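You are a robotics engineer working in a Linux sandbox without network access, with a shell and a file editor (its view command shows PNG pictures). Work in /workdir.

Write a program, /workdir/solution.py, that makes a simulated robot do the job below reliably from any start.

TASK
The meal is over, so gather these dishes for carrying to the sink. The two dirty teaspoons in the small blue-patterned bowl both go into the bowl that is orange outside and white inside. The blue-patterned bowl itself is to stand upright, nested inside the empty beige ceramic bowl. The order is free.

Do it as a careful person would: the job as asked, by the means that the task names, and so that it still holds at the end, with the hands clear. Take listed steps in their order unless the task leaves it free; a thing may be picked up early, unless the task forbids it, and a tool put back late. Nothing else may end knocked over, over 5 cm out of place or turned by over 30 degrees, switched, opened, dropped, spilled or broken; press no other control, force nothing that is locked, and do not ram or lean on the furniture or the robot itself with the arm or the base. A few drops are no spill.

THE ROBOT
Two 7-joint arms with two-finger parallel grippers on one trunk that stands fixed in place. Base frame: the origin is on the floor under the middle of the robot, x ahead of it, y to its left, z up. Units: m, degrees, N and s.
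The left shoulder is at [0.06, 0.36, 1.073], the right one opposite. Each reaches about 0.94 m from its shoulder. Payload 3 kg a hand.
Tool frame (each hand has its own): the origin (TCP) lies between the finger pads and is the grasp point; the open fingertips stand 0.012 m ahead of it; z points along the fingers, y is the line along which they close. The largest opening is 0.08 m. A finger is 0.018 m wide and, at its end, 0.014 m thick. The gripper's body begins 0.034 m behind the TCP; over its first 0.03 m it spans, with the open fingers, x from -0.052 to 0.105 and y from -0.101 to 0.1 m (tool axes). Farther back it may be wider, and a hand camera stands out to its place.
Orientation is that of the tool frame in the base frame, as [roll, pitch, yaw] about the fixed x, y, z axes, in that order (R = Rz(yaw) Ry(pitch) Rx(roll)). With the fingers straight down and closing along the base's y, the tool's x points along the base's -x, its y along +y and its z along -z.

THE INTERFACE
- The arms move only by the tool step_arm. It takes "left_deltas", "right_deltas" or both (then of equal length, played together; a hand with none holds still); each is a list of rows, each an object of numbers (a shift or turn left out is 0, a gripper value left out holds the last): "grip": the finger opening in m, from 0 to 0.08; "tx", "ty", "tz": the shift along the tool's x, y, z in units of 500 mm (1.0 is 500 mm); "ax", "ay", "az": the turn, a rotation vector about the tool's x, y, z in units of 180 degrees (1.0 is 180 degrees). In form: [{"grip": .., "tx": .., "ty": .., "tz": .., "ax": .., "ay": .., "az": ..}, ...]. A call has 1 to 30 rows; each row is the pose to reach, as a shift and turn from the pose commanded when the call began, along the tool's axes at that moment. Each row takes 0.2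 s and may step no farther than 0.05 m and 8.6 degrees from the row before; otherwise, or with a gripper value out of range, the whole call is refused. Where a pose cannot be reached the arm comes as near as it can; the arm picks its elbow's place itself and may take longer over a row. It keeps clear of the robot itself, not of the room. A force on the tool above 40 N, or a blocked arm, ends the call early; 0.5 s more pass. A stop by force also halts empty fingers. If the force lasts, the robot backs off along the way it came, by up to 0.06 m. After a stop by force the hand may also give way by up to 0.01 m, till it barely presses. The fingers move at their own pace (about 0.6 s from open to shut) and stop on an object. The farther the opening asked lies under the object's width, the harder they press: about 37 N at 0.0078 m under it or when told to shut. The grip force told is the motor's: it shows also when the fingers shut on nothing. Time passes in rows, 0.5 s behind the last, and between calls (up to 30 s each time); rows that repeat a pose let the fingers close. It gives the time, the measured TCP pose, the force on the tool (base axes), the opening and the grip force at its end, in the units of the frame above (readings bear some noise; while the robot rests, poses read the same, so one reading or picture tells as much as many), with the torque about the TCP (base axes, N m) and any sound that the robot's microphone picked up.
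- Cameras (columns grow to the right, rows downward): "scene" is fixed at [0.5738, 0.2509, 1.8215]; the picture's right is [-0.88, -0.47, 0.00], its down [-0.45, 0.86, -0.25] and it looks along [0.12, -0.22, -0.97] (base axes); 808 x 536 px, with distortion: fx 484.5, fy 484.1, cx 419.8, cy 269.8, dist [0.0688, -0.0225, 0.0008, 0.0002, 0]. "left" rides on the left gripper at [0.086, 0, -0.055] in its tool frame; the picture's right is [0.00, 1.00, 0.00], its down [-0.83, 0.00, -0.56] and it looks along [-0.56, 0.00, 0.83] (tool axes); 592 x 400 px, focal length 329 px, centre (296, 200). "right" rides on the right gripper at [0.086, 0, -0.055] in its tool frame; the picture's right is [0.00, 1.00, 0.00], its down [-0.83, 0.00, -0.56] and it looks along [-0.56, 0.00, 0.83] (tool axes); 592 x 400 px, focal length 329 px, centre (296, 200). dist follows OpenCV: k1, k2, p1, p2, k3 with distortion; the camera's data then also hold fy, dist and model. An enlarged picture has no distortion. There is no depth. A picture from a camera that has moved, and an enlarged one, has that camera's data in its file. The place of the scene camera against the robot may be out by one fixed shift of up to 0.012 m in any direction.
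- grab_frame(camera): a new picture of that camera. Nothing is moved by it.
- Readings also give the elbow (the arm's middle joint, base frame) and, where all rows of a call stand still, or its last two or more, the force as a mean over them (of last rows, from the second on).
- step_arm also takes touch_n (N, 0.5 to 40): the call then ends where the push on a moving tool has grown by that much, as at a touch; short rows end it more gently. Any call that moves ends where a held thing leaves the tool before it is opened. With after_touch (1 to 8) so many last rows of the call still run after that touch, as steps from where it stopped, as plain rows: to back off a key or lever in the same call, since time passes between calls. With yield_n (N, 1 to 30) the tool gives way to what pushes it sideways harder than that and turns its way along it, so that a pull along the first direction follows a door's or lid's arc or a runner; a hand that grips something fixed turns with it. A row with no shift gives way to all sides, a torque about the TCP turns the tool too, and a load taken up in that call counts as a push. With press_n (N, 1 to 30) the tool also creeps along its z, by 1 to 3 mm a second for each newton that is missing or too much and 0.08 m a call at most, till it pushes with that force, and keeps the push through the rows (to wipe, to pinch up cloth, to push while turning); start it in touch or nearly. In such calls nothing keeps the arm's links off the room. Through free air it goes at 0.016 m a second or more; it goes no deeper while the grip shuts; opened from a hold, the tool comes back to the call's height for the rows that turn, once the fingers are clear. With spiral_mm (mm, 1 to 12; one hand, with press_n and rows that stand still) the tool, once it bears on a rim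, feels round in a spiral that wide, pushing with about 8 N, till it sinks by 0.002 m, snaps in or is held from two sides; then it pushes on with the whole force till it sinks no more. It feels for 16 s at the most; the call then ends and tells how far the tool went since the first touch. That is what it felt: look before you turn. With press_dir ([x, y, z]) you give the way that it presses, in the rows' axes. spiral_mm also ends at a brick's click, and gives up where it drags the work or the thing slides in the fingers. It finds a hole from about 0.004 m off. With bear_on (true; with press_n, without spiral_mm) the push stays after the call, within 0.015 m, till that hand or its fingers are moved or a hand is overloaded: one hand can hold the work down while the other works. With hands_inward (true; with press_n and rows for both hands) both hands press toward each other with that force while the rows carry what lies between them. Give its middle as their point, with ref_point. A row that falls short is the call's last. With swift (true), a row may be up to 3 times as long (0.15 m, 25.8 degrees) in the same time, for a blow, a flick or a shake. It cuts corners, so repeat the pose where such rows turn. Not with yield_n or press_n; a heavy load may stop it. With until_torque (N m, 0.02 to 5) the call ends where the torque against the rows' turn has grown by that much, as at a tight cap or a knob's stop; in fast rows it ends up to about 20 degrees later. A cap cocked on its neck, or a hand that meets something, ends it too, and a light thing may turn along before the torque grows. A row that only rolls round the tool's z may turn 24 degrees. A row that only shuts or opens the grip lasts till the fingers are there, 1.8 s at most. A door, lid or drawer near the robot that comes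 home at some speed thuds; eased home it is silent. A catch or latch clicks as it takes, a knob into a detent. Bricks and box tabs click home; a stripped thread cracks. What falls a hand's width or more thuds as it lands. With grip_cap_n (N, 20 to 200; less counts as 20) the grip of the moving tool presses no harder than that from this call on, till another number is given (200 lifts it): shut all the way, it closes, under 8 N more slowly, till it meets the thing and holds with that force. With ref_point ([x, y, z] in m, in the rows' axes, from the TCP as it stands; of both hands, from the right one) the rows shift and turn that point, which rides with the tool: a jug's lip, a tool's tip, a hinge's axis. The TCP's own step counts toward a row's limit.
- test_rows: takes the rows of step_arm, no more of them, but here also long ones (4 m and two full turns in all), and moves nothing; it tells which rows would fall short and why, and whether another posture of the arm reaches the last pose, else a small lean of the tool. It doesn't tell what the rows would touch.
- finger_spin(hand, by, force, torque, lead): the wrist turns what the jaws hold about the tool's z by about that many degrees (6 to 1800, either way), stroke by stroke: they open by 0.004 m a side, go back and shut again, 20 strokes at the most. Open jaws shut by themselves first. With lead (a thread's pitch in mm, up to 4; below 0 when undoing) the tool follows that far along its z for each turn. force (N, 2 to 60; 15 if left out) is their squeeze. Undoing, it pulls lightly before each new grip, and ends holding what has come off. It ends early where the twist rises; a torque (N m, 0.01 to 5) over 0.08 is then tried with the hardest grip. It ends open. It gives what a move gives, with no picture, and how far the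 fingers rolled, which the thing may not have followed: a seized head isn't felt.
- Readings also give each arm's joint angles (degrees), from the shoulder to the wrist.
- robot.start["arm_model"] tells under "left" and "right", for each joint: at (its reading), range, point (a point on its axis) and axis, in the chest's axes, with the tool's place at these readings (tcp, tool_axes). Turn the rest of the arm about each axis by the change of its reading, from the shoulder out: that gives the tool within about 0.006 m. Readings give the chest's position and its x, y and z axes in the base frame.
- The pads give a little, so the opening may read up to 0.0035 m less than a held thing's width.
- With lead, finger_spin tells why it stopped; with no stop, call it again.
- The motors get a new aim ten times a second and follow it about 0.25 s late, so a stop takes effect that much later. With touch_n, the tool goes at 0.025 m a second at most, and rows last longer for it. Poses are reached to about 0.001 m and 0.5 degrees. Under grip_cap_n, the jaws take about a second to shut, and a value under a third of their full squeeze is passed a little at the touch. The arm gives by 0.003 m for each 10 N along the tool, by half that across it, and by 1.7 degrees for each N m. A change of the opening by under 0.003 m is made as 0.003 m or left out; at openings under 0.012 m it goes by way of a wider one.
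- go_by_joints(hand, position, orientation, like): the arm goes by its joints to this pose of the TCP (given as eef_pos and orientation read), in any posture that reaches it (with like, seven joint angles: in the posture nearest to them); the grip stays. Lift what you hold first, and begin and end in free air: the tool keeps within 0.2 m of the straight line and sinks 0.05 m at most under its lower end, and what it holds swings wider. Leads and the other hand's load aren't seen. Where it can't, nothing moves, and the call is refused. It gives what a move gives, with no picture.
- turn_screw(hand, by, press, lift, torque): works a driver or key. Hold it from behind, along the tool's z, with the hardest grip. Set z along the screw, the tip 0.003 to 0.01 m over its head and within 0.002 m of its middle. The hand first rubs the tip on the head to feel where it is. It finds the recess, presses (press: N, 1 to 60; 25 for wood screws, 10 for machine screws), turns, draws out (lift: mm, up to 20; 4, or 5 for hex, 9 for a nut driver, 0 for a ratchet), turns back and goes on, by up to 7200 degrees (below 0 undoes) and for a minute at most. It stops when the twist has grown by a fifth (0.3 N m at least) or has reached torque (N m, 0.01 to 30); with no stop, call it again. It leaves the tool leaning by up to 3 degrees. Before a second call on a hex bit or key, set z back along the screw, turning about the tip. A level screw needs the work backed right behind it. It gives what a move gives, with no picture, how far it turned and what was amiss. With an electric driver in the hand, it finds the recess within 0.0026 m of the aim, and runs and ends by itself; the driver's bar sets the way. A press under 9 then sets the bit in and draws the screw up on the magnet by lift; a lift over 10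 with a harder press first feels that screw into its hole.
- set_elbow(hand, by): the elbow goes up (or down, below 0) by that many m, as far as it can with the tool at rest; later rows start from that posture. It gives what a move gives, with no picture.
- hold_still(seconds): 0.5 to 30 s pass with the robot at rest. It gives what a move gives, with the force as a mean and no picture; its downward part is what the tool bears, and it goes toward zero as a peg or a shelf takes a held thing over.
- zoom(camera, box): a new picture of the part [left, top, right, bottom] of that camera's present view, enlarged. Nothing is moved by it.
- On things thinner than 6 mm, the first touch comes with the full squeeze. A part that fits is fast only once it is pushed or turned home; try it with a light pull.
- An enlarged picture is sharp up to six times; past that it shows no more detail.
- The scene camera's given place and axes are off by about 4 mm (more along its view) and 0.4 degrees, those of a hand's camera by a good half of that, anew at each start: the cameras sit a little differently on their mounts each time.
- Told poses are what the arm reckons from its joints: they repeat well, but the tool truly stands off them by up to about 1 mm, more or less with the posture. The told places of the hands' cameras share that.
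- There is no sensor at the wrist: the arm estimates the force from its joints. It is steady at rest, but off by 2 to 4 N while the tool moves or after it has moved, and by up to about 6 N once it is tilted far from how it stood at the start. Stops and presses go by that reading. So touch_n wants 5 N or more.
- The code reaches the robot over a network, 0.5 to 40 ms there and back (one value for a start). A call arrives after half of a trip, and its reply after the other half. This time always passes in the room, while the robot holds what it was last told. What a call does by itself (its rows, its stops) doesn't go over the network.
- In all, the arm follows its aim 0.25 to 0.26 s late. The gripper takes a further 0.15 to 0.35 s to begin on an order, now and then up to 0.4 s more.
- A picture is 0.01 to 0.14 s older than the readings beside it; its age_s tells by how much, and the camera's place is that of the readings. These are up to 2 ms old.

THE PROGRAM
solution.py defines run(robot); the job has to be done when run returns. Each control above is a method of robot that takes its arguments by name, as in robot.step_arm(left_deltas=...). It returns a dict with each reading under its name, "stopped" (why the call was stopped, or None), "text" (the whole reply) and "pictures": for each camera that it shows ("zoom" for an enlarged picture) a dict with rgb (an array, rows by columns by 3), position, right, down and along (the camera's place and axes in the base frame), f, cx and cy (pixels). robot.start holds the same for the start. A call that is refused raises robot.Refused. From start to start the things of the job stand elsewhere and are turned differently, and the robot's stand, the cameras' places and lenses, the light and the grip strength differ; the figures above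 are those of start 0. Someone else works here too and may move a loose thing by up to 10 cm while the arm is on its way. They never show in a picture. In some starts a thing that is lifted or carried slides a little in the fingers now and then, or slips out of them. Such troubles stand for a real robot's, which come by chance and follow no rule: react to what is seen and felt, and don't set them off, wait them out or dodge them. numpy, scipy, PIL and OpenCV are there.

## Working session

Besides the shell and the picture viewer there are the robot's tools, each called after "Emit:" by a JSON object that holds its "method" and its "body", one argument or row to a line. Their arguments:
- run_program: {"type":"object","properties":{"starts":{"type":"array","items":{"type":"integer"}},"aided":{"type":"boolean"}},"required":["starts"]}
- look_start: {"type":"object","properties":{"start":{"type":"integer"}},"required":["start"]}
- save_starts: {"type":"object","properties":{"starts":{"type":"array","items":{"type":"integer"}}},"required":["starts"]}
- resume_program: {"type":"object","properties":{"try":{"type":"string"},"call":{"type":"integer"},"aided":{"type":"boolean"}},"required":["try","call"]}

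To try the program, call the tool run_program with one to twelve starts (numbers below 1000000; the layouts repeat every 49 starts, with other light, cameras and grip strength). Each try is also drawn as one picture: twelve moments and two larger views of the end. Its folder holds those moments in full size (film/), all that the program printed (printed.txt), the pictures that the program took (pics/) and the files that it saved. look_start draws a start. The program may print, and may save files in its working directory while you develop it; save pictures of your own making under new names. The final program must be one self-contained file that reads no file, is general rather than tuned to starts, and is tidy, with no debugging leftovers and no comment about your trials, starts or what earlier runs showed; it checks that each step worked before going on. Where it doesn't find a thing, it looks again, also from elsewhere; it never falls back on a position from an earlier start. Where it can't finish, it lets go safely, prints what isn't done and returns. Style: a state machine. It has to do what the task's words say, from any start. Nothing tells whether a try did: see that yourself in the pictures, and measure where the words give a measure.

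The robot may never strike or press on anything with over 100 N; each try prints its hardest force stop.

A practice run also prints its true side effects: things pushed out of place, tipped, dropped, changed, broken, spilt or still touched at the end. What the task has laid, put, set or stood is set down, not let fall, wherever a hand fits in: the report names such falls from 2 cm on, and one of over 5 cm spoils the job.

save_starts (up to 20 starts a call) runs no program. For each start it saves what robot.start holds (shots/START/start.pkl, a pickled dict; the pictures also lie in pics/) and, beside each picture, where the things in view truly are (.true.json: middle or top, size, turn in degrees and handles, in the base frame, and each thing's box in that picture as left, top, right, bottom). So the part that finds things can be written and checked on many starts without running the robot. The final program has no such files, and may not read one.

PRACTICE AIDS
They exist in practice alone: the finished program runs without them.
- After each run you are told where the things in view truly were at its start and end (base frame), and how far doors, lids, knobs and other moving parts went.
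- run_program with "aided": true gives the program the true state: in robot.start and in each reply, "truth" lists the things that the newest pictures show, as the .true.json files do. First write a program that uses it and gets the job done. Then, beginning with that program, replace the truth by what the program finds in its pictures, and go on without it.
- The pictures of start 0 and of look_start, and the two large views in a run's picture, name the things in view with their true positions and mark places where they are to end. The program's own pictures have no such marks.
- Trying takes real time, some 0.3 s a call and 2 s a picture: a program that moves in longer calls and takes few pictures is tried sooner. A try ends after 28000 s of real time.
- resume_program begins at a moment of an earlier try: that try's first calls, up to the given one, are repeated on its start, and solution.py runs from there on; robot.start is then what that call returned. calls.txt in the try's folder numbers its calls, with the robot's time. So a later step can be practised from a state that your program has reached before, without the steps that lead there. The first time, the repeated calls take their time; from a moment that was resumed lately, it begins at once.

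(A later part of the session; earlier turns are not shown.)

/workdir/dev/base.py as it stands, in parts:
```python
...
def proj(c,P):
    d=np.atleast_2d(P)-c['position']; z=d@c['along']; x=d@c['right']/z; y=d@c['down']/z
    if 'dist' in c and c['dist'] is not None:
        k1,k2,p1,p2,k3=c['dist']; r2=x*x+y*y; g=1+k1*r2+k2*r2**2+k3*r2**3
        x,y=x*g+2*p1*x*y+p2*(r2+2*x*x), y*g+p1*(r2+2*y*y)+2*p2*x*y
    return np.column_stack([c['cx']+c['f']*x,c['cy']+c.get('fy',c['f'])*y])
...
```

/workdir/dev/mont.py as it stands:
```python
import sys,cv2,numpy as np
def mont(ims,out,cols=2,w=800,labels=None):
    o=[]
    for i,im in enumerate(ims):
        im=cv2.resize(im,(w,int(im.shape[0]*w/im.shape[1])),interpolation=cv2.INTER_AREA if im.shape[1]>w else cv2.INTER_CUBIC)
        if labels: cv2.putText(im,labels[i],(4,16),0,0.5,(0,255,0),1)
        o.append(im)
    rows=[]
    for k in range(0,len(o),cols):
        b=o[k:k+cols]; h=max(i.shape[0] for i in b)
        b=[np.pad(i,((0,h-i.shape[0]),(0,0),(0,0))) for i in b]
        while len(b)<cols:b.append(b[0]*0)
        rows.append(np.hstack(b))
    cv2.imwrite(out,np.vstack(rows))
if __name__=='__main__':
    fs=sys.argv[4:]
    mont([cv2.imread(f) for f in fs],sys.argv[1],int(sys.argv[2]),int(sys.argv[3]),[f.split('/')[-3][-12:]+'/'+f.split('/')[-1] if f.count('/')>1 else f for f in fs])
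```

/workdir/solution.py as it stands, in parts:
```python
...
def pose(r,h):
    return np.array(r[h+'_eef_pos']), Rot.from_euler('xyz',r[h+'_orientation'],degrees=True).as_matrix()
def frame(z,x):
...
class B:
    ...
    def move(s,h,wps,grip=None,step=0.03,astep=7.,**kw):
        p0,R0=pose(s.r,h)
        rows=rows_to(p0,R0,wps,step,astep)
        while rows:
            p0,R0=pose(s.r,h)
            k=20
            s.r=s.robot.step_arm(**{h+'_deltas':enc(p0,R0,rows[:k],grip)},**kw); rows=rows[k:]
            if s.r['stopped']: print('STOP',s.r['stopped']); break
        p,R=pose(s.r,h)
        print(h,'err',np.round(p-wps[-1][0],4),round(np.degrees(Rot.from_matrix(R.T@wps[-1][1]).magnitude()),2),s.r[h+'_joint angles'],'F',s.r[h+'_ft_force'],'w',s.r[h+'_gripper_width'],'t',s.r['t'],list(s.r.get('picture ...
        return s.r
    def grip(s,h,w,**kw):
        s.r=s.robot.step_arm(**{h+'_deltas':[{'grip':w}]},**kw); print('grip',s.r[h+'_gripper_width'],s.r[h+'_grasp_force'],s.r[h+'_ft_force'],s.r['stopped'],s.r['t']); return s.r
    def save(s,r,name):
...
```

Emit:
{"method": "run_program", "body": {
  "starts": [0],
  "aided": true
}}

```text
start 0: the program crashed; ended at 19 s after 14 calls; force stops 0; side effects: none; picture: runs/004_start0/film.png
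truly, at the start (base frame, m): dirty teaspoon middle [0.816, -0.042, 0.79], turned -64.0 degrees; orange bowl middle [0.654, -0.293, 0.788], turned 95.0 degrees; dirty teaspoon middle [0.785, -0.041, 0.79], turned -104.0 degrees; blue pattern bowl middle [0.8, -0.01, 0.776], turned -90.0 degrees; cream bowl middle [0.72, 0.338, 0.776], turned -45.0 degrees
truly, at the end (base frame, m): dirty teaspoon middle [0.816, -0.042, 0.79], turned -64.0 degrees; orange bowl middle [0.654, -0.293, 0.788], turned 95.0 degrees; dirty teaspoon middle [0.785, -0.041, 0.79], turned -104.0 degrees; blue pattern bowl middle [0.8, -0.01, 0.776], turned -90.0 degrees; cream bowl middle [0.72, 0.338, 0.776], turned -45.0 degrees; rice crumb middle [0.857, -0.132, 0.753], turned 120.0 degrees; rice crumb middle [0.89, -0.152, 0.753], turned -20.0 degrees; rice crumb middle [0.922, -0.164, 0.753], turned -170.0 degrees
left err [-0.0001  0.0004 -0.0006] 0.17 [5.0, -35.2, -10.1, 147.5, -6.2, 67.5, -1.0] F [-1.2, 1.2, -0.2] w 0.0799 t 2.3 []
left err [ 0.001   0.0006 -0.    ] 0.46 [-70.9, -51.7, 97.9, 159.1, 140.2, 33.1, -90.1] F [-1.3, -0.3, -0.9] w 0.0799 t 6.2 []
left err [0.0002 0.0007 0.0001] 0.22 [-62.1, -51.4, 45.2, 145.0, 34.5, 78.9, -37.4] F [0.3, 2.1, 1.2] w 0.0799 t 8.4 []
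right err [-0.0001 -0.0002 -0.0005] 0.25 [-46.3, -54.0, 95.4, 168.1, 140.3, 25.9, -75.0] F [1.1, -0.7, 0.9] w 0.0799 t 12.4 []
right err [-0.0008  0.0002 -0.0003] 0.32 [-100.4, -41.7, 147.3, 105.9, 133.9, -18.9, -80.0] F [1.7, 0.9, 0.4] w 0.0799 t 15.8 []
right err [-0.0359  0.1719 -0.1215] 69.49 [-130.5, -24.7, 164.7, 106.7, 162.2, -21.1, -155.1] F [1.6, 0.6, -0.1] w 0.0799 t 17.5 []
Traceback (most recent call last):
  File "solution.py", line 75, in run
    b.move('right',[(campose(Q,R,0.22),R)]); shot(b,'right',Q,0.17,'top_blue')
    ~~~~~~^^^^^^^^^^^^^^^^^^^^^^^^^^^^^^^^^
  File "solution.py", line 34, in move
    s.r=s.robot.step_arm(**{h+'_deltas':enc(p0,R0,rows[:k],grip)},**kw); rows=rows[k:]
        ~~~~~~~~~~~~~~~~^^^^^^^^^^^^^^^^^^^^^^^^^^^^^^^^^^^^^^^^^^^^^^^
Refused: row 1 steps farther than a row can; nothing moved
```

```bash
cd /workdir; ls runs/004_start0 runs/004_start0/pics; p=runs/004_start0/pics; python3 dev/mont.py dev/v.png 3 640 $p/*_zoom.png $p/0[01][1-9]_left.png $p/0[01][1-9]_right.png
```

```text
runs/004_start0:
calls.txt
film
film.png
pics
printed.txt
side_blue.pkl
side_cream.pkl
side_orange.pkl
solution.py

runs/004_start0/pics:
000_left.json
000_left.png
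000_right.json
000_right.png
000_scene.json
000_scene.png
004_left.json
004_left.png
005_zoom.json
005_zoom.png
009_right.json
009_right.png
010_zoom.json
010_zoom.png
012_right.json
012_right.png
013_zoom.json
013_zoom.png
```

View /workdir/dev/v.png

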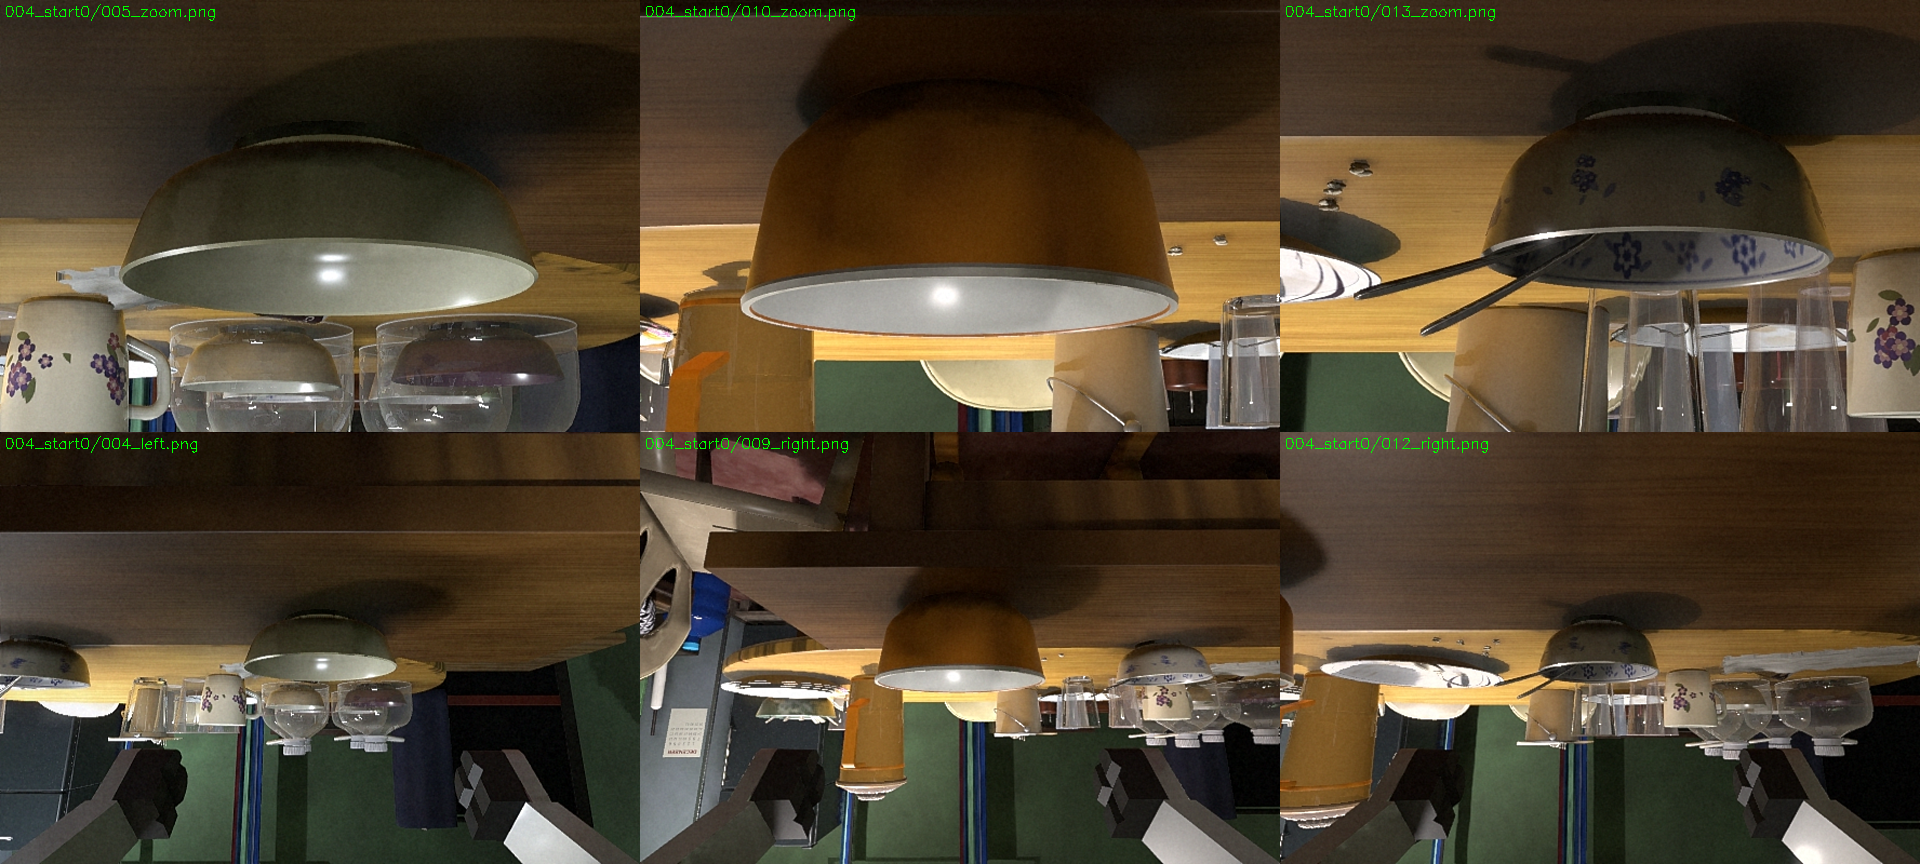

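```bash
cd /workdir; cat > dev/prof.py <<'E'
import sys; sys.path.insert(0,'dev')
from base import *
from mont import mont
o=[]
for n,P in (('cream',[0.72,0.338]),('orange',[0.654,-0.293]),('blue',[0.8,-0.01])):
    c=pickle.load(open(f'runs/004_start0/side_{n}.pkl','rb'))['pictures']['zoom']
    print(c['position'])
    s=5000
    yy,zz=np.meshgrid(np.arange(-0.11,0.11,1/s),np.arange(0.10,-0.015,-1/s))
    u=proj(c,np.column_stack([yy.ravel()*0+P[0],yy.ravel()+P[1],zz.ravel()+0.75])).astype(np.float32).reshape(*yy.shape,2)
    im=cv2.remap(c['rgb'][:,:,::-1],u[...,0]-.5,u[...,1]-.5,cv2.INTER_LINEAR)
    im=(255*(im/255.)**0.55).astype(np.uint8)
    for y in np.arange(-0.1,0.101,0.01):
        for z in np.arange(0,0.1,0.01):
            cv2.circle(im,(int((y+0.11)*s),int((0.1-z)*s)),2,(0,255,0) if abs(y)>1e-6 and z>0 else (0,0,255),-1)
    o.append(im)
mont(o,'dev/v.png',1,1100)
E
python3 dev/prof.py
```

```text
[0.372  0.3396 0.8631]
[ 0.3046 -0.2936  0.8748]
[ 0.4498 -0.0104  0.8637]
```

View /workdir/dev/v.png

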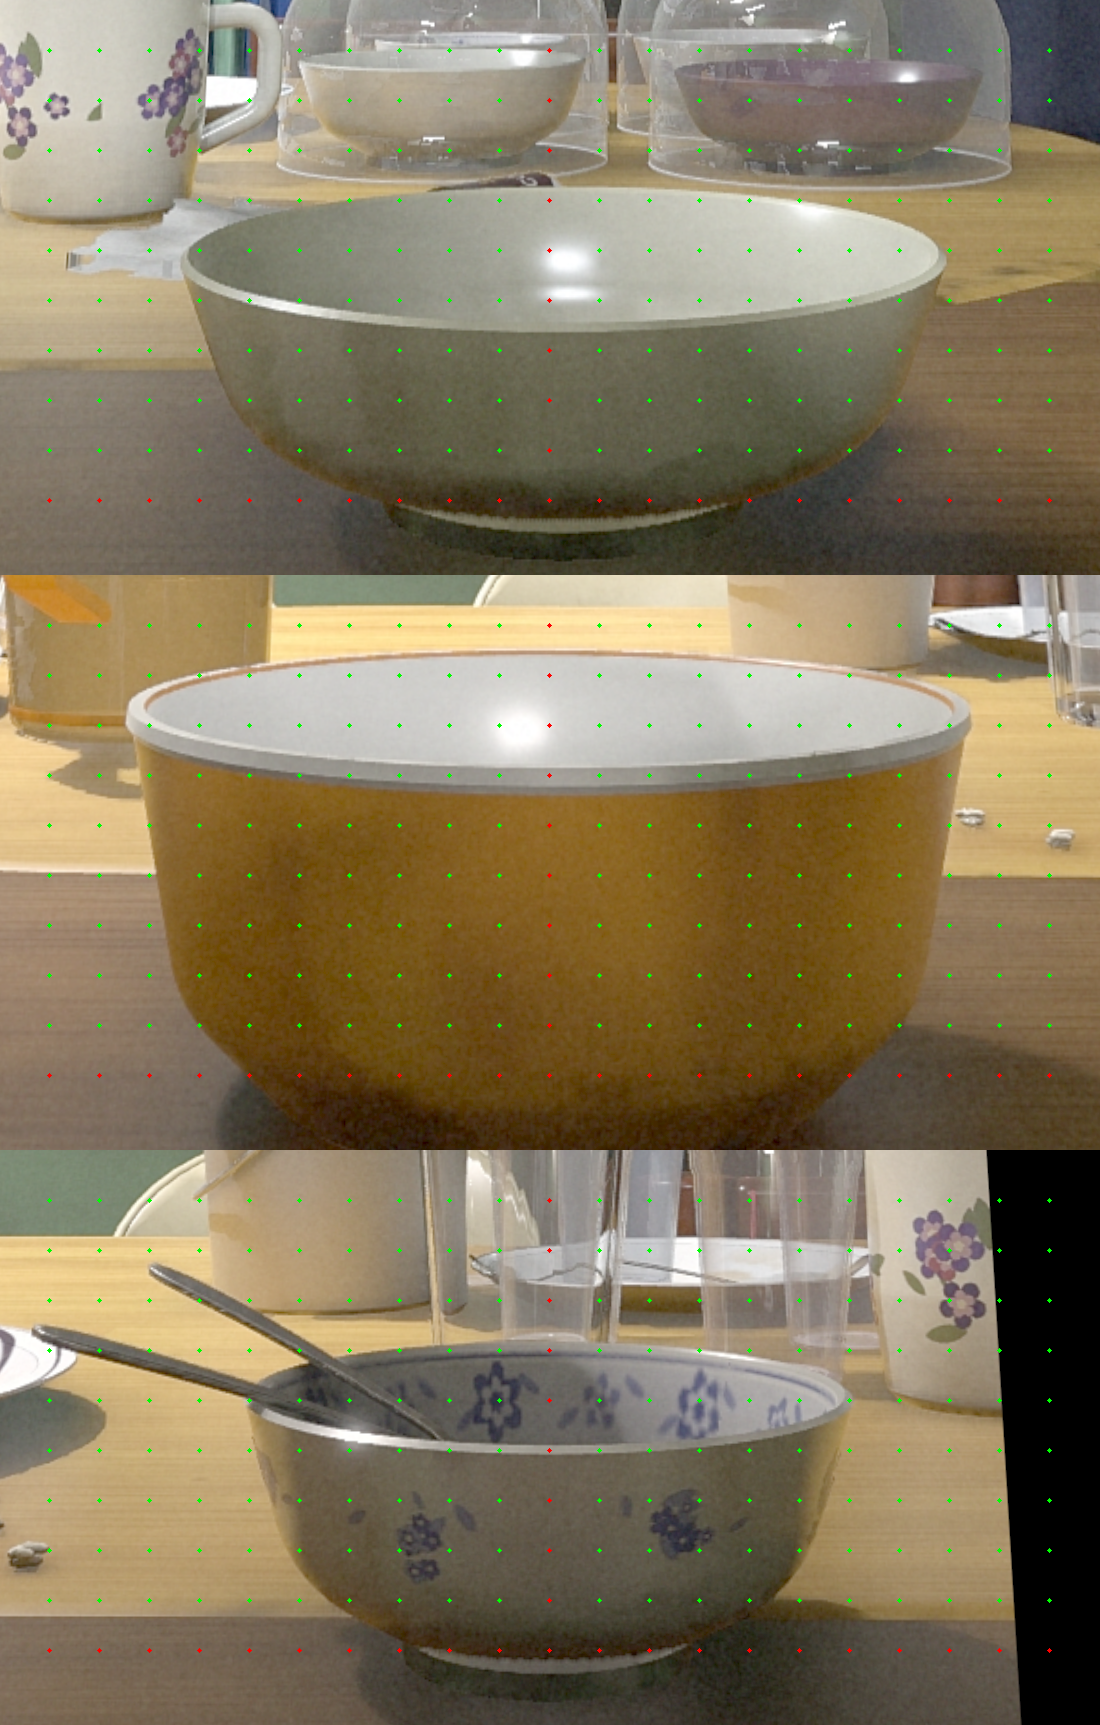

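```bash
cd /workdir; cat > dev/mot.py <<'E'
import numpy as np, cv2, pickle, time
from scipy.spatial.transform import Rotation as Rot
UP=np.array([0.,0.,1.]); SIDE={'left':1,'right':-1}
SHOULDER={h:np.array([0.06,0.36*s,1.073]) for h,s in SIDE.items()}
CAM=np.array([0.086,0,-0.055]); AL=np.array([-0.56,0,0.83])
def unit(v):
    v=np.asarray(v,float); return v/np.linalg.norm(v)
def ray(a): return np.array([np.cos(a),np.sin(a),0.])
def azim(v): return np.arctan2(v[1],v[0])
def turn(v): return Rot.from_rotvec(v).as_matrix()
def tool(heading,lean=(0,0,0)):
    x=ray(heading); return turn(np.cross(lean,UP))@np.column_stack([x,np.cross(-UP,x),-UP])
def split(R):
    z=R[:,2]; f=z*[1,1,0]; n=np.linalg.norm(f)
    lean=f/max(n,1e-9)*np.arctan2(n,-z[2])
    return azim((turn(np.cross(lean,UP)).T@R)[:,0]),lean
def wrist(h,p,heading):
    q=SIDE[h]*np.degrees(heading-np.pi-azim(p-SHOULDER[h])); return (q+225)%360-225
def unwrap(h,p,heading): return np.pi+azim(p-SHOULDER[h])+SIDE[h]*np.radians(wrist(h,p,heading))
def stretch(h,p,R):
    z=R[:,2]; v=p-0.207*z-SHOULDER[h]; a=v@z
    return np.hypot(a,np.linalg.norm(v-a*z)-0.088)
def proj(c,P):
    d=np.atleast_2d(P)-c['position']; z=d@c['along']; x=d@c['right']/z; y=d@c['down']/z
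    if 'dist' in c and c['dist'] is not None:
        k1,k2,p1,p2,k3=c['dist']; r2=x*x+y*y; g=1+k1*r2+k2*r2**2+k3*r2**3
        x,y=x*g+2*p1*x*y+p2*(r2+2*x*x), y*g+p1*(r2+2*y*y)+2*p2*x*y
    return np.column_stack([c['cx']+c['f']*x,c['cy']+c.get('fy',c['f'])*y])
class B:
    def __init__(s,robot): s.robot=robot; s.r=robot.start; s.n=0; s.T={}; s.note(robot.start)
    def pose(s,h): return np.array(s.r[h+'_eef_pos']), Rot.from_euler('xyz',s.r[h+'_orientation'],degrees=True).as_matrix()
    def note(s,r):
        T=r.get('truth',[])
        for t in T:
            if t['name'] in ('blue pattern bowl','orange bowl','cream bowl'):
                n=t['name'].split()[0]
                if n in s.T and np.linalg.norm(np.array(t['centre'])-s.T[n])>0.004: print('   MOVED',n,t['centre'],t['tilt'],'t',s.r['t'])
                s.T[n]=np.array(t['centre'])
        s.sp=[t for t in T if t['name']=='dirty teaspoon']
    def move(s,h,wps,grip=None,step=0.035,astep=7.5,**kw):
        p,R=s.pose(h); a,l=split(R); a=unwrap(h,p,a); rows=[]
        for p1,R1 in wps:
            a1,l1=split(R1); a1=unwrap(h,p1,a1)
            n=int(max(1,np.ceil(np.linalg.norm(p1-p)/step),np.ceil(np.degrees(np.hypot(a1-a,np.linalg.norm(l1-l))*1.05)/astep)))
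            for f in np.arange(1,n+1)/n: rows.append((p+(p1-p)*f,tool(a+(a1-a)*f,l+(l1-l)*f)))
            p,a,l=p1,a1,l1
        while rows:
            p0,R0=s.pose(h); out=[]
            for p,R in rows[:22]:
                d=dict(zip(('tx','ty','tz','ax','ay','az'),map(float,np.r_[R0.T@(p-p0)/0.5,Rot.from_matrix(R0.T@R).as_rotvec()/np.pi])))
                if grip is not None: d['grip']=grip
                out.append(d)
            s.r=s.robot.step_arm(**{h+'_deltas':out},**kw); rows=rows[22:]
            if s.r['stopped']: print('   STOP',s.r['stopped'],'|',s.r['text'][:300].replace('\n',' ; ')); break
        p,R=s.pose(h)
        snd=[l for l in s.r['text'].split('\n') if not l.startswith(('t:','left','right','chest'))]
        print(h,p,'err %.4f %.1f'%(np.linalg.norm(p-wps[-1][0]),np.degrees(Rot.from_matrix(R.T@wps[-1][1]).magnitude())),s.r[h+'_joint angles'],'F',s.r[h+'_ft_force'],'w',s.r[h+'_gripper_width'],'t',s.r['t'],snd)
        return not s.r['stopped']
    def grip(s,h,w,**kw):
        s.r=s.robot.step_arm(**{h+'_deltas':[{'grip':w}]},**kw); print('grip',s.r[h+'_gripper_width'],s.r[h+'_grasp_force'],s.r[h+'_ft_force'],s.r['stopped'],s.r['t']); return s.r
    def look(s,cam,name,P=None,size=None):
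        if P is None: r=s.robot.grab_frame(camera=cam); c=r['pictures'][cam]
        else:
            if cam=='scene': c=s.robot.start['pictures']['scene']
            else:
                p,R=s.pose(cam); c=dict(s.robot.start['pictures'][cam],position=p+R@CAM,right=R[:,1],down=R@[-0.829,0,-0.56],along=R@AL)
            H,W=c['rgb'].shape[:2]
            u=proj(c,P)[0]; k=size/2*c['f']/((P-c['position'])@c['along'])
            r=s.robot.zoom(camera=cam,box=[int(max(0,u[0]-k)),int(max(0,u[1]-k)),int(min(W,u[0]+k)),int(min(H,u[1]+k))]); c=r['pictures']['zoom']
        s.note(r); s.n+=1
        pickle.dump(dict(cam=c,truth=r.get('truth'),r={k:v for k,v in s.r.items() if k not in('pictures','truth')}),open(f'{s.n:03d}_{cam}_{name}.pkl','wb'))
        print('   look',s.n,cam,name,[(q['centre'],q['yaw'],q['tilt']) for q in s.sp])
        return r
def view(h,P,dist,tilt=30,swing=0):
    a=azim(P-SHOULDER[h])+np.radians(swing); R=tool(a,ray(a)*np.radians(tilt)); return P-R@AL*dist-R@CAM,R
def park(h): return np.array([0.36,0.45*SIDE[h],1.08]),tool(np.pi)
E
cat > dev/e3.py <<'E'
def run(robot):
    b=B(robot)
    for h in SIDE: b.move(h,[park(h)])
    b.look('scene','all'); b.look('scene','blue',b.T['blue'],0.24)
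    h='right'; placed=0
    for it in range(4):
        P=b.T['blue']*[1,1,0]+[0,0,0.8]
        b.move(h,[view(h,P,0.27,22)],grip=0.08); b.look(h,'topA',P,0.24)
        p,R=b.pose(h)
        b.move(h,[(p-R[:,0]*0.0+R[:,1]*0.09,R)]); b.look(h,'topB',P,0.24)
        O=b.T['orange']
        sp=sorted([t for t in b.sp if np.linalg.norm((t['centre']-O)[:2])>0.07],key=lambda t:t['tilt'])
        if not sp: break
        t=sp[0]
        y,e=np.radians(t['yaw']),np.radians(t['tilt'])
        ax=ray(y)*np.cos(e)+UP*np.sin(e)
        G=np.array(t['handles'][0])+ax*0.018
        if G[2]<0.77: G[2]=0.7635
        d=ray(azim(G-SHOULDER[h])); n=np.cross(UP,ray(y)); n*=np.sign(n@d)
        hd=y if abs(wrist(h,G,y)+45)<150 else y+np.pi
        for tilt in (0,8,16,22,28,34):
            R=tool(hd,n*np.radians(tilt))
            if stretch(h,G,R)<0.708: break
        print('tilt',tilt,stretch(h,G,R))
        b.move(h,[(G-R[:,2]*0.08,R)],grip=0.04); b.look(h,'pre')
        if not any(np.linalg.norm(np.array(q['centre'])-t['centre'])<0.004 for q in b.sp): print('changed'); continue
        b.move(h,[(G,R)],step=0.015); b.look(h,'at')
        b.grip(h,0.0)
        ok=b.move(h,[(G+[0,0,0.075],R)],step=0.015); b.look(h,'lift')
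        el=np.radians(36); off=(0.016,-0.016)[placed%2]
        a=np.radians(-90)
        R2=turn(np.cross(ray(a),UP)*(el-e))@tool(a+hd-y)
        def target(O): return O*[1,1,0]+ray(a)*(-0.04+0.117*np.cos(el))+ray(a+np.pi/2)*off+UP*(0.762+0.117*np.sin(el))
        D=target(O)
        if ok: ok=b.move(h,[(np.r_[D[:2],0.905],R2)],step=0.025); b.look(h,'over'); b.look('scene','over',D,0.3)
        if ok:
            D=target(b.T['orange']); ok=b.move(h,[(np.r_[D[:2],0.905],R2),(D,R2)],step=0.012); b.look(h,'down')
            b.grip(h,0.022); b.look(h,'open'); placed+=1
        p,R=b.pose(h)
        b.move(h,[(p+[0,0,0.08],R)],step=0.02)
        O=b.T['orange']
        b.move(h,[view(h,O,0.27,15)],grip=0.08); b.look(h,'orange',O,0.22)
    b.move(h,[park(h)])
    b.look('scene','all')
    h='left'
    for it in range(2):
        C=b.T['cream']; b.move(h,[view(h,C,0.27,15)]); b.look(h,'cream',C,0.22)
        P=b.T['blue']; b.move(h,[view(h,P,0.27,30)]); b.look(h,'blue',P,0.2)
        P=b.T['blue']
        if np.linalg.norm((P-C)[:2])<0.02: break
        a=azim(P-SHOULDER[h])
        if np.linalg.norm((P-C)[:2])<0.27: a=-0.1
        d=ray(a); G=P*[1,1,0]-d*0.0575+UP*0.798
        for tilt in (13,18,23,28):
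            R=tool(a+np.pi/2,d*np.radians(tilt))
            if stretch(h,G,R)<0.71: break
        print('tilt',tilt,stretch(h,G,R))
        b.move(h,[(G-R[:,2]*0.07,R)],grip=0.035); b.look(h,'pre')
        if np.linalg.norm(P-b.T['blue'])>0.005: continue
        b.move(h,[(G,R)],step=0.015); b.grip(h,0); b.look(h,'at')
        ok=b.move(h,[(G+UP*0.07,R)],step=0.012); b.look(h,'lift')
        D=b.T['cream']*[1,1,0]-d*0.055+UP*0.808
        if ok: ok=b.move(h,[(np.r_[D[:2],G[2]+0.07],R)],step=0.02); b.look(h,'over'); b.look('scene','over',D,0.3)
        if ok:
            D=b.T['cream']*[1,1,0]-d*0.055+UP*0.804
            b.move(h,[(np.r_[D[:2],G[2]+0.07],R),(D+UP*0.02,R)],step=0.012); b.move(h,[(D,R)],step=0.004,touch_n=6); b.look(h,'down')
            b.grip(h,0.014); b.look(h,'open')
        p,R=b.pose(h); b.move(h,[(p-R[:,2]*0.07,R)],step=0.012); b.look(h,'up')
    b.move(h,[park(h)],grip=0.08)
    b.look('scene','all'); b.look('scene','cream',b.T['cream'],0.22); b.look('scene','orange',b.T['orange'],0.22)
E
cat dev/mot.py dev/e3.py > solution.py
```

```text
(no output)
```

Emit:
{"method": "run_program", "body": {
  "starts": [0,2],
  "aided": true
}}

```text
start 0: the program ran to its end; ended at 108 s after 85 calls; force stops 0; side effects: none; picture: runs/005_start0/film.png
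truly, at the start (base frame, m): dirty teaspoon middle [0.816, -0.042, 0.79], turned -64.0 degrees; orange bowl middle [0.654, -0.293, 0.788], turned 95.0 degrees; dirty teaspoon middle [0.785, -0.041, 0.79], turned -104.0 degrees; blue pattern bowl middle [0.8, -0.01, 0.776], turned -90.0 degrees; cream bowl middle [0.72, 0.338, 0.776], turned -45.0 degrees
truly, at the end (base frame, m): dirty teaspoon middle [0.636, -0.315, 0.792], turned -86.0 degrees; orange bowl middle [0.653, -0.296, 0.788], turned 94.0 degrees; dirty teaspoon middle [0.671, -0.315, 0.793], turned -89.0 degrees; blue pattern bowl middle [0.718, 0.341, 0.783], turned -91.0 degrees; cream bowl middle [0.715, 0.341, 0.776], turned -45.0 degrees
1, 0.338, 0.841] 3 t 91.6
   look 31 left over [([0.636, -0.315, 0.792], -86.0, 32), ([0.671, -0.315, 0.793], -89.0, 33)]
   look 32 scene over [([0.636, -0.315, 0.792], -86.0, 32), ([0.671, -0.315, 0.793], -89.0, 33)]
left [0.6717 0.3627 0.8245] err 0.0010 0.6 [25.2, 32.9, -24.2, 118.7, 46.4, 24.8, -152.4] F [-1.0, 0.5, -1.8] w 0.0026 t 93.2 []
   STOP stopped in row 6 (left hand): the force on the tool changed by as much as was asked; the commanded pose now lies on the row's line, as far along as the tool got | t: 95.1 ; left_eef_pos: [0.6708, 0.3625, 0.809] ; left_orientation: [166.5, -0.2, 63.2] ; left_ft_force: [-0.4, 0.1, 0.0] ; left_moment: [-0.1, -0.05, -0.05] ; left_gripper_width: 0.0026 ; left_grasp_force: 36.9 ; left_joint angles: [23.8, 34.6, -22.2, 118.3, 47.9, 22.9, -153.7] ; left_elbow: [0.2941, 0.2908, 1.289
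left [0.6708 0.3625 0.809 ] err 0.0050 0.6 [23.8, 34.6, -22.2, 118.3, 47.9, 22.9, -153.7] F [-0.4, 0.1, 0.0] w 0.0026 t 95.1 ["stopped in row 6 (left hand): the force on the tool changed by as much as was asked; the commanded pose now lies on the row's line, as far along as the tool got"]
   MOVED blue [0.721, 0.338, 0.785] 2 t 95.1
   look 33 left down [([0.636, -0.315, 0.792], -86.0, 32), ([0.671, -0.315, 0.793], -89.0, 33)]
grip 0.0134 0.0 [0.8, -0.6, 2.8] None 96.0
   look 34 left open [([0.636, -0.315, 0.792], -86.0, 32), ([0.671, -0.315, 0.793], -89.0, 33)]
left [0.6561 0.3693 0.8769] err 0.0016 0.1 [28.7, 24.4, -29.0, 123.6, 37.7, 27.8, -146.3] F [-0.7, 0.3, 1.4] w 0.0137 t 97.7 []
   look 35 left up [([0.636, -0.315, 0.792], -86.0, 32), ([0.671, -0.315, 0.793], -89.0, 33)]
left [0.734  0.34   0.9563] err 0.0005 0.1 [25.8, 25.0, -25.5, 109.5, 17.9, 33.9, -191.6] F [-1.2, -0.2, 1.6] w 0.0137 t 100.3 []
   look 36 left cream [([0.636, -0.315, 0.792], -86.0, 32), ([0.671, -0.315, 0.793], -89.0, 33)]
left [0.6902 0.342  0.962 ] err 0.0003 0.4 [24.6, 15.6, -20.3, 128.8, 24.1, 6.8, -198.4] F [-1.5, 0.0, -0.8] w 0.0137 t 101.4 []
   look 37 left blue [([0.636, -0.315, 0.792], -86.0, 32), ([0.671, -0.315, 0.793], -89.0, 33)]
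left [0.3599 0.4506 1.0798] err 0.0006 0.2 [-4.1, -45.0, -11.3, 156.4, -8.6, 68.3, -9.2] F [0.1, 0.4, 0.3] w 0.0797 t 107.7 []
   look 38 scene all [([0.636, -0.315, 0.792], -86.0, 32), ([0.671, -0.315, 0.793], -89.0, 33)]
   look 39 scene cream [([0.636, -0.315, 0.792], -86.0, 32), ([0.671, -0.315, 0.793], -89.0, 33)]
   look 40 scene orange [([0.636, -0.315, 0.792], -86.0, 32), ([0.671, -0.315, 0.793], -89.0, 33)]

start 2: the program ran to its end; ended at 105 s after 85 calls; force stops 0; side effects: none; picture: runs/005_start2/film.png
truly, at the start (base frame, m): dirty teaspoon middle [0.866, -0.042, 0.79], turned -64.0 degrees; orange bowl middle [0.771, -0.305, 0.788], turned 11.0 degrees; dirty teaspoon middle [0.835, -0.041, 0.79], turned -104.0 degrees; blue pattern bowl middle [0.85, -0.01, 0.776], turned -90.0 degrees; cream bowl middle [0.7, 0.255, 0.776], turned 88.0 degrees; rice crumb middle [0.9, -0.198, 0.753], turned 50.0 degrees
truly, at the end (base frame, m): dirty teaspoon middle [0.758, -0.325, 0.792], turned -85.0 degrees; orange bowl middle [0.772, -0.309, 0.788], turned 13.0 degrees; dirty teaspoon middle [0.786, -0.328, 0.792], turned -87.0 degrees; blue pattern bowl middle [0.697, 0.259, 0.783], turned -89.0 degrees; cream bowl middle [0.694, 0.259, 0.776], turned 89.0 degrees
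, -0.325, 0.792], -85.0, 149), ([0.786, -0.328, 0.792], -87.0, 32)]
   look 32 scene over [([0.758, -0.325, 0.792], -85.0, 149), ([0.786, -0.328, 0.792], -87.0, 32)]
left [0.6504 0.278  0.8234] err 0.0007 0.1 [36.2, 31.7, -25.7, 122.4, 46.4, 21.6, -142.2] F [-0.4, -0.5, 0.5] w 0.0027 t 89.1 []
   STOP stopped in row 5 (left hand): the force on the tool changed by as much as was asked; the commanded pose now lies on the row's line, as far along as the tool got | t: 90.8 ; left_eef_pos: [0.6503, 0.2781, 0.8094] ; left_orientation: [166.6, -0.1, 64.8] ; left_ft_force: [-0.5, -0.4, 0.8] ; left_moment: [0.01, 0.08, 0.07] ; left_gripper_width: 0.0027 ; left_grasp_force: 26.6 ; left_joint angles: [34.4, 33.3, -23.4, 121.8, 48.2, 19.7, -143.9] ; left_elbow: [0.274, 0.2531, 1.296]
left [0.6503 0.2781 0.8094] err 0.0054 0.4 [34.4, 33.3, -23.4, 121.8, 48.2, 19.7, -143.9] F [-0.5, -0.4, 0.8] w 0.0027 t 90.8 ["stopped in row 5 (left hand): the force on the tool changed by as much as was asked; the commanded pose now lies on the row's line, as far along as the tool got"]
   MOVED blue [0.7, 0.256, 0.785] 3 t 90.8
   look 33 left down [([0.758, -0.325, 0.792], -85.0, 149), ([0.786, -0.328, 0.792], -87.0, 32)]
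grip 0.0133 0.0 [2.2, 0.2, 4.1] None 92.2
   MOVED cream [0.696, 0.258, 0.777] 2 t 92.2
   look 34 left open [([0.758, -0.325, 0.792], -85.0, 149), ([0.786, -0.328, 0.792], -87.0, 32)]
left [0.6353 0.2852 0.8776] err 0.0009 0.5 [40.5, 22.6, -31.5, 127.6, 37.0, 24.5, -135.7] F [-1.8, 1.5, -0.4] w 0.0137 t 93.9 []
   look 35 left up [([0.758, -0.325, 0.792], -85.0, 149), ([0.786, -0.328, 0.792], -87.0, 32)]
left [0.7138 0.2551 0.9561] err 0.0012 0.3 [33.1, 22.8, -25.0, 112.7, 16.1, 32.2, -190.4] F [-2.8, -0.5, 0.2] w 0.0137 t 96.6 []
   look 36 left cream [([0.758, -0.325, 0.792], -85.0, 149), ([0.786, -0.328, 0.792], -87.0, 32)]
left [0.6688 0.263  0.9622] err 0.0006 0.2 [31.8, 13.5, -20.2, 131.7, 21.8, 6.0, -196.5] F [-1.2, -2.4, -0.3] w 0.0137 t 98.5 []
   look 37 left blue [([0.758, -0.325, 0.792], -85.0, 149), ([0.786, -0.328, 0.792], -87.0, 32)]
left [0.3599 0.4496 1.079 ] err 0.0011 0.2 [-5.1, -45.0, -10.5, 156.6, -7.8, 68.0, -9.5] F [0.7, -2.9, 1.2] w 0.0799 t 105.2 []
   look 38 scene all [([0.758, -0.325, 0.792], -85.0, 149), ([0.786, -0.328, 0.792], -87.0, 32)]
   look 39 scene cream [([0.758, -0.325, 0.792], -85.0, 149), ([0.786, -0.328, 0.792], -87.0, 32)]
   look 40 scene orange [([0.758, -0.325, 0.792], -85.0, 149), ([0.786, -0.328, 0.792], -87.0, 32)]
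```

```bash
cd /workdir; cut -c1-230 runs/005_start2/printed.txt | head -75; cat > dev/show.py <<'E'
import sys,glob,pickle,cv2
sys.path.insert(0,'dev')
from mont import mont
d=sys.argv[1]; sel=sys.argv[4:]
fs=[f for f in sorted(glob.glob(d+'/*.pkl')) if not sel or any((s.isdigit() and int(f.split('/')[-1][:3])==int(s)) or (not s.isdigit() and s in f) for s in sel)]
mont([pickle.load(open(f,'rb'))['cam']['rgb'][:,:,::-1].copy() for f in fs],'dev/v.png',int(sys.argv[2]),int(sys.argv[3]),[f.split('/')[-1][:-4] for f in fs])
E
python3 dev/show.py runs/005_start2 4 480 3 4 5 6 7 8 9 10 11 12 13 14 15 16 17 18 19 20 21 22
```

```text
left [0.3603 0.4498 1.0803] err 0.0005 0.1 [1.4, -45.9, -16.1, 156.3, -12.3, 69.0, -5.5] F [-0.6, 0.4, 2.4] w 0.0799 t 3.3 []
right [ 0.3597 -0.4503  1.0792] err 0.0009 0.1 [-6.2, -44.9, -9.6, 156.7, -7.2, 67.9, -10.3] F [1.6, -0.6, -0.8] w 0.0799 t 5.8 []
   look 1 scene all [([0.866, -0.042, 0.79], -64.0, 29), ([0.835, -0.041, 0.79], -104.0, 24)]
   look 2 scene blue [([0.866, -0.042, 0.79], -64.0, 29), ([0.835, -0.041, 0.79], -104.0, 24)]
right [ 0.8466 -0.0114  0.9814] err 0.0008 0.3 [21.9, 57.3, 3.8, 49.8, -3.7, 51.1, -179.0] F [1.2, 0.0, -0.3] w 0.0799 t 12.7 []
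   look 3 right topA [([0.866, -0.042, 0.79], -64.0, 29), ([0.835, -0.041, 0.79], -104.0, 24)]
right [ 0.8837 -0.0922  0.9827] err 0.0020 0.2 [15.0, 60.0, 5.6, 44.9, -2.5, 53.2, -186.1] F [0.7, 0.8, 0.0] w 0.0799 t 13.8 []
   look 4 right topB [([0.866, -0.042, 0.79], -64.0, 29), ([0.835, -0.041, 0.79], -104.0, 24)]
tilt 8 0.7066046931886105
right [ 0.8147 -0.0781  0.8905] err 0.0014 0.5 [31.4, 59.0, -17.9, 57.1, 12.0, 58.9, -58.4] F [1.8, -0.6, -0.5] w 0.04 t 18.1 []
   look 5 right pre [([0.866, -0.042, 0.79], -64.0, 29), ([0.835, -0.041, 0.79], -104.0, 24)]
right [ 0.8251 -0.0807  0.8115] err 0.0011 0.4 [28.7, 69.8, -15.9, 48.7, 11.8, 56.3, -58.4] F [0.3, -0.2, 0.4] w 0.04 t 19.9 []
   look 6 right at [([0.866, -0.042, 0.79], -64.0, 29), ([0.835, -0.041, 0.79], -104.0, 24)]
grip 0.0113 26.6 [1.7, 0.1, 0.6] None 21.0
right [ 0.8248 -0.0802  0.8878] err 0.0006 0.1 [29.0, 62.6, -16.0, 50.3, 10.7, 62.1, -58.3] F [1.0, -0.4, 0.7] w 0.0112 t 22.9 []
   look 7 right lift [([0.866, -0.042, 0.789], -64.0, 27), ([0.836, -0.04, 0.867], -105.0, 24)]
right [ 0.7869 -0.3584  0.9052] err 0.0013 0.3 [19.6, 44.9, -22.8, 80.5, 4.8, 57.9, -89.8] F [1.7, -0.4, -0.6] w 0.0112 t 25.8 []
   look 8 right over [([0.866, -0.042, 0.789], -64.0, 27), ([0.785, -0.323, 0.876], -87.0, 36)]
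   look 9 scene over [([0.866, -0.042, 0.789], -64.0, 27), ([0.785, -0.323, 0.876], -87.0, 36)]
right [ 0.7874 -0.3603  0.8305] err 0.0008 0.4 [19.2, 51.5, -22.2, 81.1, 6.7, 50.5, -89.5] F [0.9, -1.0, 0.8] w 0.0112 t 27.9 []
   look 10 right down [([0.866, -0.042, 0.789], -64.0, 27), ([0.786, -0.325, 0.801], -88.0, 36)]
grip 0.0221 0.0 [0.9, -0.7, 0.8] None 29.0
   look 11 right open [([0.866, -0.042, 0.789], -64.0, 27), ([0.787, -0.327, 0.793], -87.0, 32)]
right [ 0.7875 -0.3601  0.9103] err 0.0004 0.0 [19.8, 44.2, -23.0, 81.2, 4.5, 57.3, -89.6] F [0.8, -1.1, -1.0] w 0.0221 t 30.4 []
right [ 0.7926 -0.3066  0.9679] err 0.0005 0.3 [5.6, 31.4, -1.7, 93.8, 1.0, 40.0, -180.7] F [0.6, -0.3, -0.4] w 0.0796 t 33.7 []
   look 12 right orange [([0.866, -0.042, 0.789], -64.0, 27), ([0.787, -0.327, 0.793], -87.0, 32)]
right [ 0.8484 -0.0117  0.9826] err 0.0018 0.5 [20.6, 57.9, 6.5, 48.8, -6.5, 51.6, -177.4] F [0.6, 0.7, -0.3] w 0.0796 t 36.0 []
   look 13 right topA [([0.866, -0.042, 0.789], -64.0, 27), ([0.787, -0.327, 0.793], -87.0, 32)]
right [ 0.8836 -0.0938  0.9827] err 0.0010 0.3 [13.6, 59.9, 8.4, 45.4, -5.1, 53.1, -185.0] F [1.0, -0.2, -0.8] w 0.0796 t 37.1 []
   look 14 right topB [([0.866, -0.042, 0.789], -64.0, 27), ([0.787, -0.327, 0.793], -87.0, 32)]
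tilt 28 0.7056773137723737
right [ 0.8498 -0.0943  0.8843] err 0.0008 0.3 [22.6, 54.0, -5.5, 73.2, 16.1, 25.8, -108.1] F [0.5, 0.2, 0.0] w 0.0394 t 40.2 []
   look 15 right pre [([0.866, -0.042, 0.789], -64.0, 27), ([0.787, -0.327, 0.793], -87.0, 32)]
right [ 0.8828 -0.0782  0.8148] err 0.0010 0.5 [21.3, 72.8, -5.0, 48.8, 13.8, 31.4, -105.6] F [1.7, 1.5, 0.3] w 0.0394 t 42.0 []
   look 16 right at [([0.866, -0.042, 0.789], -64.0, 27), ([0.787, -0.327, 0.793], -87.0, 32)]
grip 0.0022 26.4 [1.1, 0.7, 0.1] None 43.3
right [ 0.8832 -0.0777  0.8879] err 0.0013 0.2 [22.9, 63.7, -7.6, 54.9, 15.9, 34.6, -105.9] F [1.1, 0.8, 0.3] w 0.0022 t 44.8 []
   look 17 right lift [([0.868, -0.038, 0.868], -73.0, 64), ([0.787, -0.327, 0.793], -87.0, 32)]
right [ 0.7562 -0.3619  0.9038] err 0.0016 0.2 [22.8, 39.5, -25.7, 91.1, 8.8, 53.0, -92.8] F [1.2, -1.0, 0.5] w 0.0022 t 48.1 []
   look 18 right over [([0.751, -0.323, 0.878], -84.0, 92), ([0.787, -0.327, 0.793], -87.0, 32)]
   look 19 scene over [([0.751, -0.323, 0.878], -84.0, 92), ([0.787, -0.327, 0.793], -87.0, 32)]
right [ 0.7576 -0.3621  0.8313] err 0.0010 0.3 [20.5, 46.2, -22.8, 90.7, 10.2, 46.4, -92.7] F [1.1, -1.2, 0.3] w 0.0022 t 50.2 []
   look 20 right down [([0.752, -0.323, 0.806], -84.0, 92), ([0.787, -0.327, 0.793], -87.0, 32)]
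grip 0.0221 0.1 [1.3, -0.8, -0.2] None 51.4
   look 21 right open [([0.759, -0.325, 0.792], -85.0, 149), ([0.787, -0.327, 0.793], -87.0, 32)]
right [ 0.7573 -0.3624  0.9101] err 0.0006 0.1 [22.5, 38.9, -25.5, 90.9, 8.5, 53.5, -92.8] F [-0.6, -0.9, -0.8] w 0.0221 t 52.7 []
right [ 0.7915 -0.3068  0.9692] err 0.0012 0.3 [6.8, 31.1, -3.1, 94.4, 2.6, 39.4, -181.8] F [1.1, -0.7, 0.2] w 0.0796 t 56.0 []
   look 22 right orange [([0.758, -0.325, 0.792], -85.0, 149), ([0.786, -0.328, 0.792], -87.0, 32)]
right [ 0.8476 -0.0103  0.9809] err 0.0010 0.3 [22.2, 58.0, 3.4, 48.5, -3.2, 51.9, -179.0] F [0.7, 1.0, -1.1] w 0.0796 t 58.6 []
   look 23 right topA [([0.758, -0.325, 0.792], -85.0, 149), ([0.786, -0.328, 0.792], -87.0, 32)]
right [ 0.8841 -0.0921  0.9806] err 0.0005 0.2 [15.2, 60.8, 5.2, 43.6, -2.0, 54.2, -186.3] F [0.5, 0.5, -0.1] w 0.0796 t 59.7 []
   look 24 right topB [([0.758, -0.325, 0.792], -85.0, 149), ([0.786, -0.328, 0.792], -87.0, 32)]
right [ 0.3608 -0.4503  1.0799] err 0.0009 0.4 [-6.6, -44.5, -9.0, 156.3, -6.9, 68.1, -10.7] F [0.6, -0.1, -0.4] w 0.0796 t 66.6 []
   look 25 scene all [([0.758, -0.325, 0.792], -85.0, 149), ([0.786, -0.328, 0.792], -87.0, 32)]
left [0.7187 0.2524 0.9563] err 0.0006 0.2 [31.5, 23.4, -23.3, 111.3, 16.1, 33.0, -190.6] F [-1.1, -2.7, 2.6] w 0.0799 t 74.0 []
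   look 26 left cream [([0.758, -0.325, 0.792], -85.0, 149), ([0.786, -0.328, 0.792], -87.0, 32)]
left [0.8248 0.0015 0.9542] err 0.0010 0.4 [34.8, 50.3, -13.7, 71.1, 16.7, 30.3, -188.7] F [-1.1, -1.4, 1.1] w 0.0799 t 76.2 []
   look 27 left blue [([0.758, -0.325, 0.792], -85.0, 149), ([0.786, -0.328, 0.792], -87.0, 32)]
tilt 13 0.6888640815365961
left [0.784  0.0211 0.8661] err 0.0003 0.4 [44.4, 57.8, -29.0, 69.6, 32.6, 46.7, -105.0] F [-2.0, 2.1, 0.6] w 0.0355 t 79.3 []
   look 28 left pre [([0.758, -0.325, 0.792], -85.0, 149), ([0.786, -0.328, 0.792], -87.0, 32)]
left [0.797  0.0144 0.7989] err 0.0013 0.2 [40.6, 67.9, -26.0, 59.8, 32.2, 45.2, -103.2] F [-0.8, 0.5, 1.0] w 0.0355 t 81.0 []
grip 0.0029 26.7 [-2.5, 0.2, 4.9] None 82.1
   look 29 left at [([0.758, -0.325, 0.792], -85.0, 149), ([0.786, -0.328, 0.792], -87.0, 32)]
left [0.7972 0.015  0.8662] err 0.0020 0.5 [42.5, 61.6, -29.0, 62.0, 31.7, 50.6, -103.0] F [-2.5, -2.8, -2.4] w 0.0027 t 83.8 []
   MOVED blue [0.847, -0.007, 0.84] 4 t 83.8
   look 30 left lift [([0.758, -0.325, 0.792], -85.0, 149), ([0.786, -0.328, 0.792], -87.0, 32)]
left [0.6508 0.2785 0.8683] err 0.0007 0.2 [41.1, 26.4, -31.9, 123.9, 40.6, 25.6, -137.4] F [-1.2, -1.5, -1.1] w 0.0027 t 87.6 []
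   MOVED blue [0.701, 0.256, 0.843] 3 t 87.6
   look 31 left over [([0.758, -0.325, 0.792], -85.0, 149), ([0.786, -0.328, 0.792], -87.0, 32)]
   look 32 scene over [([0.758, -0.325, 0.792], -85.0, 149), ([0.786, -0.328, 0.792], -87.0, 32)]
left [0.6504 0.278  0.8234] err 0.0007 0.1 [36.2, 31.7, -25.7, 122.4, 46.4, 21.6, -142.2] F [-0.4, -0.5, 0.5] w 0.0027 t 89.1 []
   STOP stopped in row 5 (left hand): the force on the tool changed by as much as was asked; the commanded pose now lies on the row's line, as far along as the tool got | t: 90.8 ; left_eef_pos: [0.6503, 0.2781, 0.8094] ; left_ori
left [0.6503 0.2781 0.8094] err 0.0054 0.4 [34.4, 33.3, -23.4, 121.8, 48.2, 19.7, -143.9] F [-0.5, -0.4, 0.8] w 0.0027 t 90.8 ["stopped in row 5 (left hand): the force on the tool changed by as much as was asked; the commanded pos
   MOVED blue [0.7, 0.256, 0.785] 3 t 90.8
```

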